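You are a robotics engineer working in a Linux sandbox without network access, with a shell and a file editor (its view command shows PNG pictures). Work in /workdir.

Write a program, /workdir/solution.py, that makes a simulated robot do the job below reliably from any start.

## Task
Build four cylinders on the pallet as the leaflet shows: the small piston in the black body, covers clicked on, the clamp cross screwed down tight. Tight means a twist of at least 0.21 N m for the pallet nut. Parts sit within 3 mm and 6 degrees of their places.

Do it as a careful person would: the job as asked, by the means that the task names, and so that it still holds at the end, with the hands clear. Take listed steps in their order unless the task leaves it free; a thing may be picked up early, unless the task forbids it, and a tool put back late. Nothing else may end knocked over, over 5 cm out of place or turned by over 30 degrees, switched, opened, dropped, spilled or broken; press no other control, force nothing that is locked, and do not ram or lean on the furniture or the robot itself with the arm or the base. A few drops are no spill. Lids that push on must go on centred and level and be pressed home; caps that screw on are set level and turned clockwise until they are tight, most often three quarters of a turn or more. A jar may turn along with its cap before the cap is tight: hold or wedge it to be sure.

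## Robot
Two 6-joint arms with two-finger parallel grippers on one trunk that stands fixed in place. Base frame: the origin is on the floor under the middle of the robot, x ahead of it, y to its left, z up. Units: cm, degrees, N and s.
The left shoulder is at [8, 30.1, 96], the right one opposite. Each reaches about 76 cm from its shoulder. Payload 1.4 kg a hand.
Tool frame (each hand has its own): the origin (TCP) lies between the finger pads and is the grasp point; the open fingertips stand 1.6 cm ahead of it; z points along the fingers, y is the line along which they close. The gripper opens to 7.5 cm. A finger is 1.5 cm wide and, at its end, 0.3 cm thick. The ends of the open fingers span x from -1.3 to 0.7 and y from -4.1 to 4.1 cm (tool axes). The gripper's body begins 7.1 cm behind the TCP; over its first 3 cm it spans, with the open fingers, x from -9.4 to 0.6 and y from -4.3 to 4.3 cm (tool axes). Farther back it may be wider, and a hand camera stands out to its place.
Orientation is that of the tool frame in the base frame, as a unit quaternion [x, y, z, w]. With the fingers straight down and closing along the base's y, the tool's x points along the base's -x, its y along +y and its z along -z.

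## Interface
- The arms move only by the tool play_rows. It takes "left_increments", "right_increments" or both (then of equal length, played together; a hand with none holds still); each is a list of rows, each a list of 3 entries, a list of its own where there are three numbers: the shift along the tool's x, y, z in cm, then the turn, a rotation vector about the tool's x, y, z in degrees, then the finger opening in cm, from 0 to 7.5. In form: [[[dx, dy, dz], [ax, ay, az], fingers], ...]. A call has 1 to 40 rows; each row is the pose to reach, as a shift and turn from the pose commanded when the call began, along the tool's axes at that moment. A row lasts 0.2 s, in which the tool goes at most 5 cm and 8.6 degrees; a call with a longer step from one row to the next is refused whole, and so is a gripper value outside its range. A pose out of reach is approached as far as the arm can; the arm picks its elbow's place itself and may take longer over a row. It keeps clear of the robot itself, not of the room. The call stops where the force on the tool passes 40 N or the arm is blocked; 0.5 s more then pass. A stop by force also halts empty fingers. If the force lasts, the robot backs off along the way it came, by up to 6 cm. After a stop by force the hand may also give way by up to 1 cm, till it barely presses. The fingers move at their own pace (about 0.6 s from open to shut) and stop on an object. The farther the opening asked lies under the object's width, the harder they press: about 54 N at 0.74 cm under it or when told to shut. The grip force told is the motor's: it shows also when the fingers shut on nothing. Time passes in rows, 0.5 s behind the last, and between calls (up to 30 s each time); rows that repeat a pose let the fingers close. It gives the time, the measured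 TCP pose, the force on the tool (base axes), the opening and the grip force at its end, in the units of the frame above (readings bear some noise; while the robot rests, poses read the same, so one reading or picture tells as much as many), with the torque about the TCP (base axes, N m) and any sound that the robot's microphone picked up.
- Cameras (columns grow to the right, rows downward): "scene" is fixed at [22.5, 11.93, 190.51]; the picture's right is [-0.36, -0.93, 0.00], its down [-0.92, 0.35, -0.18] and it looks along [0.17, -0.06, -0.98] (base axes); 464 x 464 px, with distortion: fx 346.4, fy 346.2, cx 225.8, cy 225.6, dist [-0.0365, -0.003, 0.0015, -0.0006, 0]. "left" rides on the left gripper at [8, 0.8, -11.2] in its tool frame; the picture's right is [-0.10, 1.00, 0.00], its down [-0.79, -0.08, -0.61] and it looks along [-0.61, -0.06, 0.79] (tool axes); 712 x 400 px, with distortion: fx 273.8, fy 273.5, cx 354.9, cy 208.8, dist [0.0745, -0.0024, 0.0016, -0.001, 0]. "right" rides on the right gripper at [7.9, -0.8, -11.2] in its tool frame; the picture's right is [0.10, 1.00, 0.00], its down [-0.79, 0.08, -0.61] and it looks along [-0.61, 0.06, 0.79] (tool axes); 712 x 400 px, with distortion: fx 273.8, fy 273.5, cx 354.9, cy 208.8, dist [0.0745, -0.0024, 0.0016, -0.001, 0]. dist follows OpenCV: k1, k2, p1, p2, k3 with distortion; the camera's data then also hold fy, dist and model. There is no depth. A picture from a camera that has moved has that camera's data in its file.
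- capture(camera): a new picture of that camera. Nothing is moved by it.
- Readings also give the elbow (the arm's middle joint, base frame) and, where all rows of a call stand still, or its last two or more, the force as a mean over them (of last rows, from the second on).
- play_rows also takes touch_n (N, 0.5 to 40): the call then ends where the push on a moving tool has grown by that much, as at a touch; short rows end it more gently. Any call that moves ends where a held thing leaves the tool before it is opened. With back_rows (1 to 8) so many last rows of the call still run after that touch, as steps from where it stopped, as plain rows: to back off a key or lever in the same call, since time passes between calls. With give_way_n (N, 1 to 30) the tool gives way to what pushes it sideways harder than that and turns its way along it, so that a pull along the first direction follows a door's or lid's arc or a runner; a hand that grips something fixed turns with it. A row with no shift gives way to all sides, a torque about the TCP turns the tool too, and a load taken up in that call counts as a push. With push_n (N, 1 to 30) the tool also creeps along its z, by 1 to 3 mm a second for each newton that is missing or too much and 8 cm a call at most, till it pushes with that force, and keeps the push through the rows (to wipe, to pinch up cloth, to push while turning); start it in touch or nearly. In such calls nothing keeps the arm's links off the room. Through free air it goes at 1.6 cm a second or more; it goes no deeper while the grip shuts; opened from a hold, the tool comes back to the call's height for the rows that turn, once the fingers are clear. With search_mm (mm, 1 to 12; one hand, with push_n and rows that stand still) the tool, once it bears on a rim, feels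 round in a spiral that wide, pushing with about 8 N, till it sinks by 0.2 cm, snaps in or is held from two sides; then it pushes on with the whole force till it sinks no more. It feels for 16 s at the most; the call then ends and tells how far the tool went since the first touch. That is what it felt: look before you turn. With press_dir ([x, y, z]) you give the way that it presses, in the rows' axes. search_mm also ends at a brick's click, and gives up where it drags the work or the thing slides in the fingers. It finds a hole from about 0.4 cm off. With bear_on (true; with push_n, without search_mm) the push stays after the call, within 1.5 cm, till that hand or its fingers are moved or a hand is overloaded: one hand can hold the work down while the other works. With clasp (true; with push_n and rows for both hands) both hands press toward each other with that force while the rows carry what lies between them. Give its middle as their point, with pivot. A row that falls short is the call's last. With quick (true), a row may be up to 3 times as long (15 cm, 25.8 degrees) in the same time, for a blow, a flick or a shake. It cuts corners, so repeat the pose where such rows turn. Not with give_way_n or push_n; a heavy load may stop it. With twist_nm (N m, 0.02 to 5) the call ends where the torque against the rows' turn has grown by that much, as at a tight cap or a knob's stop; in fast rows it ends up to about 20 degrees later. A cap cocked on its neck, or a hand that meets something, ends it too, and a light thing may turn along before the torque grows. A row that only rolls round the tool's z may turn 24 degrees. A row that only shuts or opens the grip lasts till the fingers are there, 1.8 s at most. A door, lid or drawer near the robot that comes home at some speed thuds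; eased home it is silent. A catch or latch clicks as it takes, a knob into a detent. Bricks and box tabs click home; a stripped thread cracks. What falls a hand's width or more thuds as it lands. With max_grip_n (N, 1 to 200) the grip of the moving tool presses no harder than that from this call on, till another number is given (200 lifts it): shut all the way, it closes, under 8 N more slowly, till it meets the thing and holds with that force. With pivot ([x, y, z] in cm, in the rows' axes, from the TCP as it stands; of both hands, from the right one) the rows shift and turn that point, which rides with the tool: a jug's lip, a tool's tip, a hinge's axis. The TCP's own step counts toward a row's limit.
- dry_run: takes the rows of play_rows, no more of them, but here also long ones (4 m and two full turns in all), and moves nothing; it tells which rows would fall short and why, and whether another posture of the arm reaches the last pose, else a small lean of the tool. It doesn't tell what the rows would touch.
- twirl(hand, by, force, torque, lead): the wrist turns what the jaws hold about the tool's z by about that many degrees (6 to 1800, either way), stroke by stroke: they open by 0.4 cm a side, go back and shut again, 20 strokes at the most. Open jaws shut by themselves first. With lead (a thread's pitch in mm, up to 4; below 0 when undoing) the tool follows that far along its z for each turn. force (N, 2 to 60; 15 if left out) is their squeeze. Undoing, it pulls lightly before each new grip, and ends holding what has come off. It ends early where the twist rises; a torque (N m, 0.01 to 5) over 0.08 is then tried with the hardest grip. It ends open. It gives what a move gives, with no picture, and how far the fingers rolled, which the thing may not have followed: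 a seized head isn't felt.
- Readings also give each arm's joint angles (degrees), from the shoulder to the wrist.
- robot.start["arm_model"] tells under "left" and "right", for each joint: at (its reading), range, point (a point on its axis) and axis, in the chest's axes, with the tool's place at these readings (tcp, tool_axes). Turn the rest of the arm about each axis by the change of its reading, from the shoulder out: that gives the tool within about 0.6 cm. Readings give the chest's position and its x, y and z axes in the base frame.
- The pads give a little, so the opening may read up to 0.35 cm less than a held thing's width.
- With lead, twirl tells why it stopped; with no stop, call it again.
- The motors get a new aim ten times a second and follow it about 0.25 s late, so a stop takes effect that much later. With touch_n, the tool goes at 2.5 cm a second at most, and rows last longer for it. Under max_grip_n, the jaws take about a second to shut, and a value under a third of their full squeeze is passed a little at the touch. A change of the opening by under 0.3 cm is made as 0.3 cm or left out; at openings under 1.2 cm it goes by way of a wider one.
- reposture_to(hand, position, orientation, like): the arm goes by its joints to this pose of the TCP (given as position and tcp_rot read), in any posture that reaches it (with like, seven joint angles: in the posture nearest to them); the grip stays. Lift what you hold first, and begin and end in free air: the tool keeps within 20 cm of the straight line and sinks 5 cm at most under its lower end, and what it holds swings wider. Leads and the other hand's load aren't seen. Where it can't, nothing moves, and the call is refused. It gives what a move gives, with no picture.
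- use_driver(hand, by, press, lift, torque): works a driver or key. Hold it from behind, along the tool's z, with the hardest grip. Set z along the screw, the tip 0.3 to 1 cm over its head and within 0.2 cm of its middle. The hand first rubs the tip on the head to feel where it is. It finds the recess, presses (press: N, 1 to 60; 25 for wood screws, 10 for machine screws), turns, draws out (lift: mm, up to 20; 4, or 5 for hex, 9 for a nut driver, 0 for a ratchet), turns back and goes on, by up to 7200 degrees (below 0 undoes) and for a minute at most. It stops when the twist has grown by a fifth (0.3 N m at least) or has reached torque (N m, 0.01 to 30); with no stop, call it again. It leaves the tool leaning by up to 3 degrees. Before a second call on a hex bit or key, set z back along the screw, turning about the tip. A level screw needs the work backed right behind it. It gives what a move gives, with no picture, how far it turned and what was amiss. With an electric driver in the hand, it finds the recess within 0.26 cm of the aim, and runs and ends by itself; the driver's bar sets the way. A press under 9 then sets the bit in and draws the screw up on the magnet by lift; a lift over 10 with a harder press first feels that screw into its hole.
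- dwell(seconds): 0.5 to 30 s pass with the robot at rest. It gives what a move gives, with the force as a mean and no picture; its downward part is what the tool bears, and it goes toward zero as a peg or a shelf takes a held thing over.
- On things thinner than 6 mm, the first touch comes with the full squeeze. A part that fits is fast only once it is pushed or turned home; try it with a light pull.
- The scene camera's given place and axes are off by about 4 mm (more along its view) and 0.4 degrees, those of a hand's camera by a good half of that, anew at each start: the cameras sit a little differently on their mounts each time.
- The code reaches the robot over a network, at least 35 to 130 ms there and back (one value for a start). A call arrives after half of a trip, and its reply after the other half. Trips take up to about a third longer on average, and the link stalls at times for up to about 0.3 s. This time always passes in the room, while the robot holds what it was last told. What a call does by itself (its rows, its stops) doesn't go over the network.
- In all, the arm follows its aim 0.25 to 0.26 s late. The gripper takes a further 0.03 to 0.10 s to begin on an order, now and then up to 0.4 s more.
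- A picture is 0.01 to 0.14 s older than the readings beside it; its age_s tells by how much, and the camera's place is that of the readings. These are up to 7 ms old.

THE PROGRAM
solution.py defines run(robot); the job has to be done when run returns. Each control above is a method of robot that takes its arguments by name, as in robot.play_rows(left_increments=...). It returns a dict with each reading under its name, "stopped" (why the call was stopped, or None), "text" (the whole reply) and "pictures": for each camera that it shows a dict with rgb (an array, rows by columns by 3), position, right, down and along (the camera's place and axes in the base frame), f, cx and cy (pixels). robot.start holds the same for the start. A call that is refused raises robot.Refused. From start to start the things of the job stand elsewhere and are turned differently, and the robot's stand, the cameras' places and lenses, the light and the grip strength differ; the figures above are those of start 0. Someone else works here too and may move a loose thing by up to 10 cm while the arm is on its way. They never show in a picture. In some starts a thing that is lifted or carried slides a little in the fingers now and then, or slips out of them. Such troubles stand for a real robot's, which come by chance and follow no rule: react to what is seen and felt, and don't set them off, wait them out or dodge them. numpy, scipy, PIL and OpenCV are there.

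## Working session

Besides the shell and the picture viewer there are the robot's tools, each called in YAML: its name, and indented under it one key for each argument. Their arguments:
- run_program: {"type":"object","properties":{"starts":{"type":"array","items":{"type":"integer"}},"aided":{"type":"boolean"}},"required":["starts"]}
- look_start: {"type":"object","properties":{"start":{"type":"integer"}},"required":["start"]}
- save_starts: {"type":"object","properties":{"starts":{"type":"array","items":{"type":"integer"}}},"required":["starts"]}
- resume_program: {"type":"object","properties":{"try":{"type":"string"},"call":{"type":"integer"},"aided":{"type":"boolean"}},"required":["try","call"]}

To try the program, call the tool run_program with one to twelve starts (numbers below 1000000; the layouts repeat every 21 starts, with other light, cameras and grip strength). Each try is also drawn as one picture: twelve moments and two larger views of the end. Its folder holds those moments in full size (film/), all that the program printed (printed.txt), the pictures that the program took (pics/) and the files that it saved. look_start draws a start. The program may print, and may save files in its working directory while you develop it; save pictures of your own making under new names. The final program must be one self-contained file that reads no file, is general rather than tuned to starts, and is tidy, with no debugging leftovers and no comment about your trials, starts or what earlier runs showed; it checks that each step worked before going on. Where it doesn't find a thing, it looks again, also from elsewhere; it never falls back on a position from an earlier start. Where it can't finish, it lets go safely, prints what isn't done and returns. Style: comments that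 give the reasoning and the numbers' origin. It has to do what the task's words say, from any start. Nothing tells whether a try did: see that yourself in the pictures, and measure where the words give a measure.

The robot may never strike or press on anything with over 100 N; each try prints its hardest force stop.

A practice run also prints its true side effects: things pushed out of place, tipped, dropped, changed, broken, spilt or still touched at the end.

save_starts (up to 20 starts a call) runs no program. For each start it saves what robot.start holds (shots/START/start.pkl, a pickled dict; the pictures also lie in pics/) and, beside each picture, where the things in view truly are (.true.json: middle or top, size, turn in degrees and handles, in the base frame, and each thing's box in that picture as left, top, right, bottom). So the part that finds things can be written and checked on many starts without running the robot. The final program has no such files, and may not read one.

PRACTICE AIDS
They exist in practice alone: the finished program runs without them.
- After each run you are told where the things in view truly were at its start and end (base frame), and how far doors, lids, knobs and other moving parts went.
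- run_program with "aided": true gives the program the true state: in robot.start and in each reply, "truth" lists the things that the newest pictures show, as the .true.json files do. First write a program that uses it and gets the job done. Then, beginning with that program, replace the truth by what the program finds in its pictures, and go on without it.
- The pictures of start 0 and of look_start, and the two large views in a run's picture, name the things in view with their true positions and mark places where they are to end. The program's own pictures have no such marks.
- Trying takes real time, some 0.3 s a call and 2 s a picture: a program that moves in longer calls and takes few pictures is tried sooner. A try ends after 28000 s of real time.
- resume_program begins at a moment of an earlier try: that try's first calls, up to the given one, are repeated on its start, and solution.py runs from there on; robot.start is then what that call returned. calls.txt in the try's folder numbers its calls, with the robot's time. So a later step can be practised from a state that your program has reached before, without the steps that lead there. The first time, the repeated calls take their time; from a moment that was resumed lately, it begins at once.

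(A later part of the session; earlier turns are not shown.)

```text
      base plate score 0.55 share 0.11 n 111 [24.74  8.16] [24.68  8.3  74.02] -104 -- return spring [12.72  8.2 ]
      black body score 0.60 share 0.11 n 44 [ 45.71 -46.29] [ 45.81 -46.12  73.96] 129 -- return spring [3.79 8.02]
      black body score 0.57 share 0.21 n 44 [ 48.17 -45.67] [ 48.21 -45.78  74.09] 136 -- return spring [1.39 7.68]
      silver body score 0.82 share 0.09 n 32 [ 34.25 -45.5 ] [ 34.24 -45.52  74.  ] 106 -- small piston [ 7.26 11.82]
      silver body score 0.78 share 0.06 n 31 [ 37.11 -45.64] [ 37.11 -45.51  73.95] 113 -- small piston [ 4.39 11.81]
      silver body score 0.78 share 0.10 n 31 [ 40.25 -45.5 ] [ 40.21 -45.41  73.93] 120 -- small piston [ 1.29 11.71]
      small piston score 0.67 share 0.95 n 32 [ 42.4  -34.21] [ 42.25 -34.11  74.  ] 149 -- small piston [-0.75  0.41]
      spring score 1.00 share 0.82 n 9 [ 50.46 -38.43] [ 50.39 -38.44  73.95] 149 -- return spring [-0.79  0.34]
      spring score 0.52 share 0.06 n 11 [ 32.79 -45.56] [ 32.6  -45.51  73.96] 105 -- small piston [ 8.9  11.81]
   time 0.10 0.94 [ 1.6  -0.16 -0.65 -0.44  3.39 -0.31]
right 4 clamp 0.98/118 large 0.88/24 nut 0.87/10 sprin 0.60/6 large 0.89/41
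      base plate score 0.42 share 0.08 n 114 [ 53.  -47.1] [ 53.8  -46.74  74.22] 103 -- return spring [-4.2   8.64]
      black body score 0.56 share 0.06 n 56 [ 34.75 -46.5 ] [ 34.76 -46.36  74.01] 127 -- small piston [ 6.74 12.66]
      silver body score 0.67 share 0.07 n 36 [ 34.75 -46.5 ] [ 34.79 -46.4   74.01] 127 -- small piston [ 6.71 12.7 ]
      silver body score 0.46 share 0.12 n 37 [ 38.86 -45.36] [ 39.01 -45.25  74.  ] 143 -- small piston [ 2.49 11.55]
      silver body score 0.46 share 0.09 n 36 [ 42.25 -45.  ] [ 42.11 -45.02  73.95] 154 -- return spring [7.49 6.92]
      small piston score 1.00 share 0.85 n 34 [ 42.29 -33.85] [ 42.18 -33.98  74.03] -159 -- small piston [-0.68  0.28]
      spring score 1.00 share 0.84 n 8 [ 59.96 -29.83] [ 60.05 -29.81  74.08] -164 -- return spring [-0.55 -0.19]
   time 0.08 0.54 [ 1.66  0.27 -0.56 -0.67  3.49 -0.28]
right 5 base  0.96/65 clamp 0.98/157 sprin 0.65/11 large 0.88/31 large 0.83/47
      pallet score 0.47 share 0.29 n 169 [83.15 -0.3 ] [83.62 -0.36 74.11] -95 -- large piston [ -3.32 -22.64]
      black body score 0.80 share 0.05 n 50 [ 52. -46.] [ 51.98 -46.03  73.98] 129 -- return spring [-2.38  7.93]
      black body score 0.56 share 0.14 n 55 [ 55.75 -45.5 ] [ 55.84 -45.56  74.05] 137 -- return spring [-6.24  7.46]
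      silver body score 1.00 share 0.30 n 16 [76.7 -7. ] [76.5  -6.89 73.89] -146 -- clamp cross [-12.7   -8.41]
      silver body score 1.00 share 0.32 n 16 [75.94 -4.62] [75.75 -4.49 73.92] -142 -- clamp cross [-11.95 -10.81]
      silver body score 1.00 share 0.26 n 22 [75.5  -1.75] [75.5  -1.66 74.07] -139 -- clamp cross [-11.7  -13.64]
      spring score 1.00 share 0.75 n 12 [ 60.02 -29.85] [ 60.08 -29.75  74.02] -173 -- return spring [-0.58 -0.25]
      spring score 0.96 share 0.85 n 10 [ 50.39 -38.3 ] [ 50.31 -38.23  73.96] 147 -- return spring [-0.71  0.13]
      spring score 0.75 share 0.26 n 7 [78.33 -6.84] [78.45 -6.65 74.19] -146 -- large piston [  1.85 -16.35]
      spring score 0.64 share 0.32 n 7 [ 84.4  -44.65] [ 84.38 -44.67  73.99] 164 -- large piston [-4.08 21.67]
      spring score 0.64 share 0.18 n 10 [ 50.94 -45.34] [ 50.87 -45.5   74.02] 128 -- return spring [-1.27  7.4 ]
      spring score 0.59 share 0.58 n 5 [ 82.73 -44.57] [ 82.72 -44.56  73.99] 164 -- large piston [-2.42 21.56]
   time 0.09 0.68 [ 1.69  0.19 -0.45 -0.77  3.52 -0.22]
base plate [56.22  7.15] cylinder body [-13.22   1.85] [0.1 0.1]
clamp cross [ 64.04 -14.98] clamp cross [-0.24 -0.32] [0.12 0.11]
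cover [34.83 -4.01] cylinder body [ 8.17 13.01] [0.1 0.1]
cover [40.72  2.67] cylinder body [2.28 6.33] [0.1 0.1]
red body [42.62  8.85] cylinder body [0.38 0.15] [0.1 0.1]
large piston [ 37.11 -20.09] large piston [-0.31  0.29] [0.13 0.1 ]
spring [75.01 20.06] cylinder pallet [-12.21  10.14] [0.26 0.19]
nut [ 44.2  -12.03] return spring [7.2  0.33] [0.11 0.1 ]
spring [ 51.63 -11.58] return spring [-0.23 -0.12] [0.12 0.1 ]
pallet [62.03 30.51] cylinder pallet [ 0.77 -0.31] [0.13 0.11]
cover [34.19 21.04] cylinder cover [0.61 0.26] [0.11 0.11]
cover [42.55 18.77] cylinder cover [0.55 0.13] [0.1 0.1]
silver body [47.83 31.03] cylinder body [1.17 0.27] [0.13 0.1 ]
spring [36.85 16.21] return spring [0.55 0.29] [0.11 0.11]
red body [41.46 49.68] cylinder body [1.24 0.02] [0.17 0.11]
black body [42.98 41.65] cylinder body [1.02 0.05] [0.15 0.1 ]
small piston [34.41 63.32] cylinder body [  8.29 -13.62] [0.4 0.4]
spring [74.56 33.44] cylinder pallet [-11.76  -3.24] [0.4 0.4]
large piston [ 80.82 -22.32] large piston [-0.52 -0.68] [0.15 0.15]
large piston [ 49.71 -32.  ] large piston [-0.61 -0.  ] [0.16 0.1 ]
```

```bash
cd /workdir; ls runs/007_start1/film runs/005_start17/film | head -40; python -c "
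import cv2,glob
f=sorted(glob.glob('runs/007_start1/film/*')); print([cv2.imread(x).shape for x in f][:14])"
```

```text
runs/005_start17/film:
00_0s.png
01_6s.png
02_21s.png
03_28s.png
04_35s.png
05_46s.png
06_52s.png
07_64s.png
08_69s.png
09_75s.png
10_89s.png
11_92s.png

runs/007_start1/film:
00_0s.png
01_11s.png
02_23s.png
03_34s.png
04_44s.png
05_57s.png
06_62s.png
07_74s.png
08_85s.png
09_98s.png
10_109s.png
11_120s.png
[(400, 640, 3), (400, 640, 3), (400, 640, 3), (400, 640, 3), (400, 640, 3), (400, 640, 3), (400, 640, 3), (400, 640, 3), (400, 640, 3), (400, 640, 3), (400, 640, 3), (400, 640, 3)]
```

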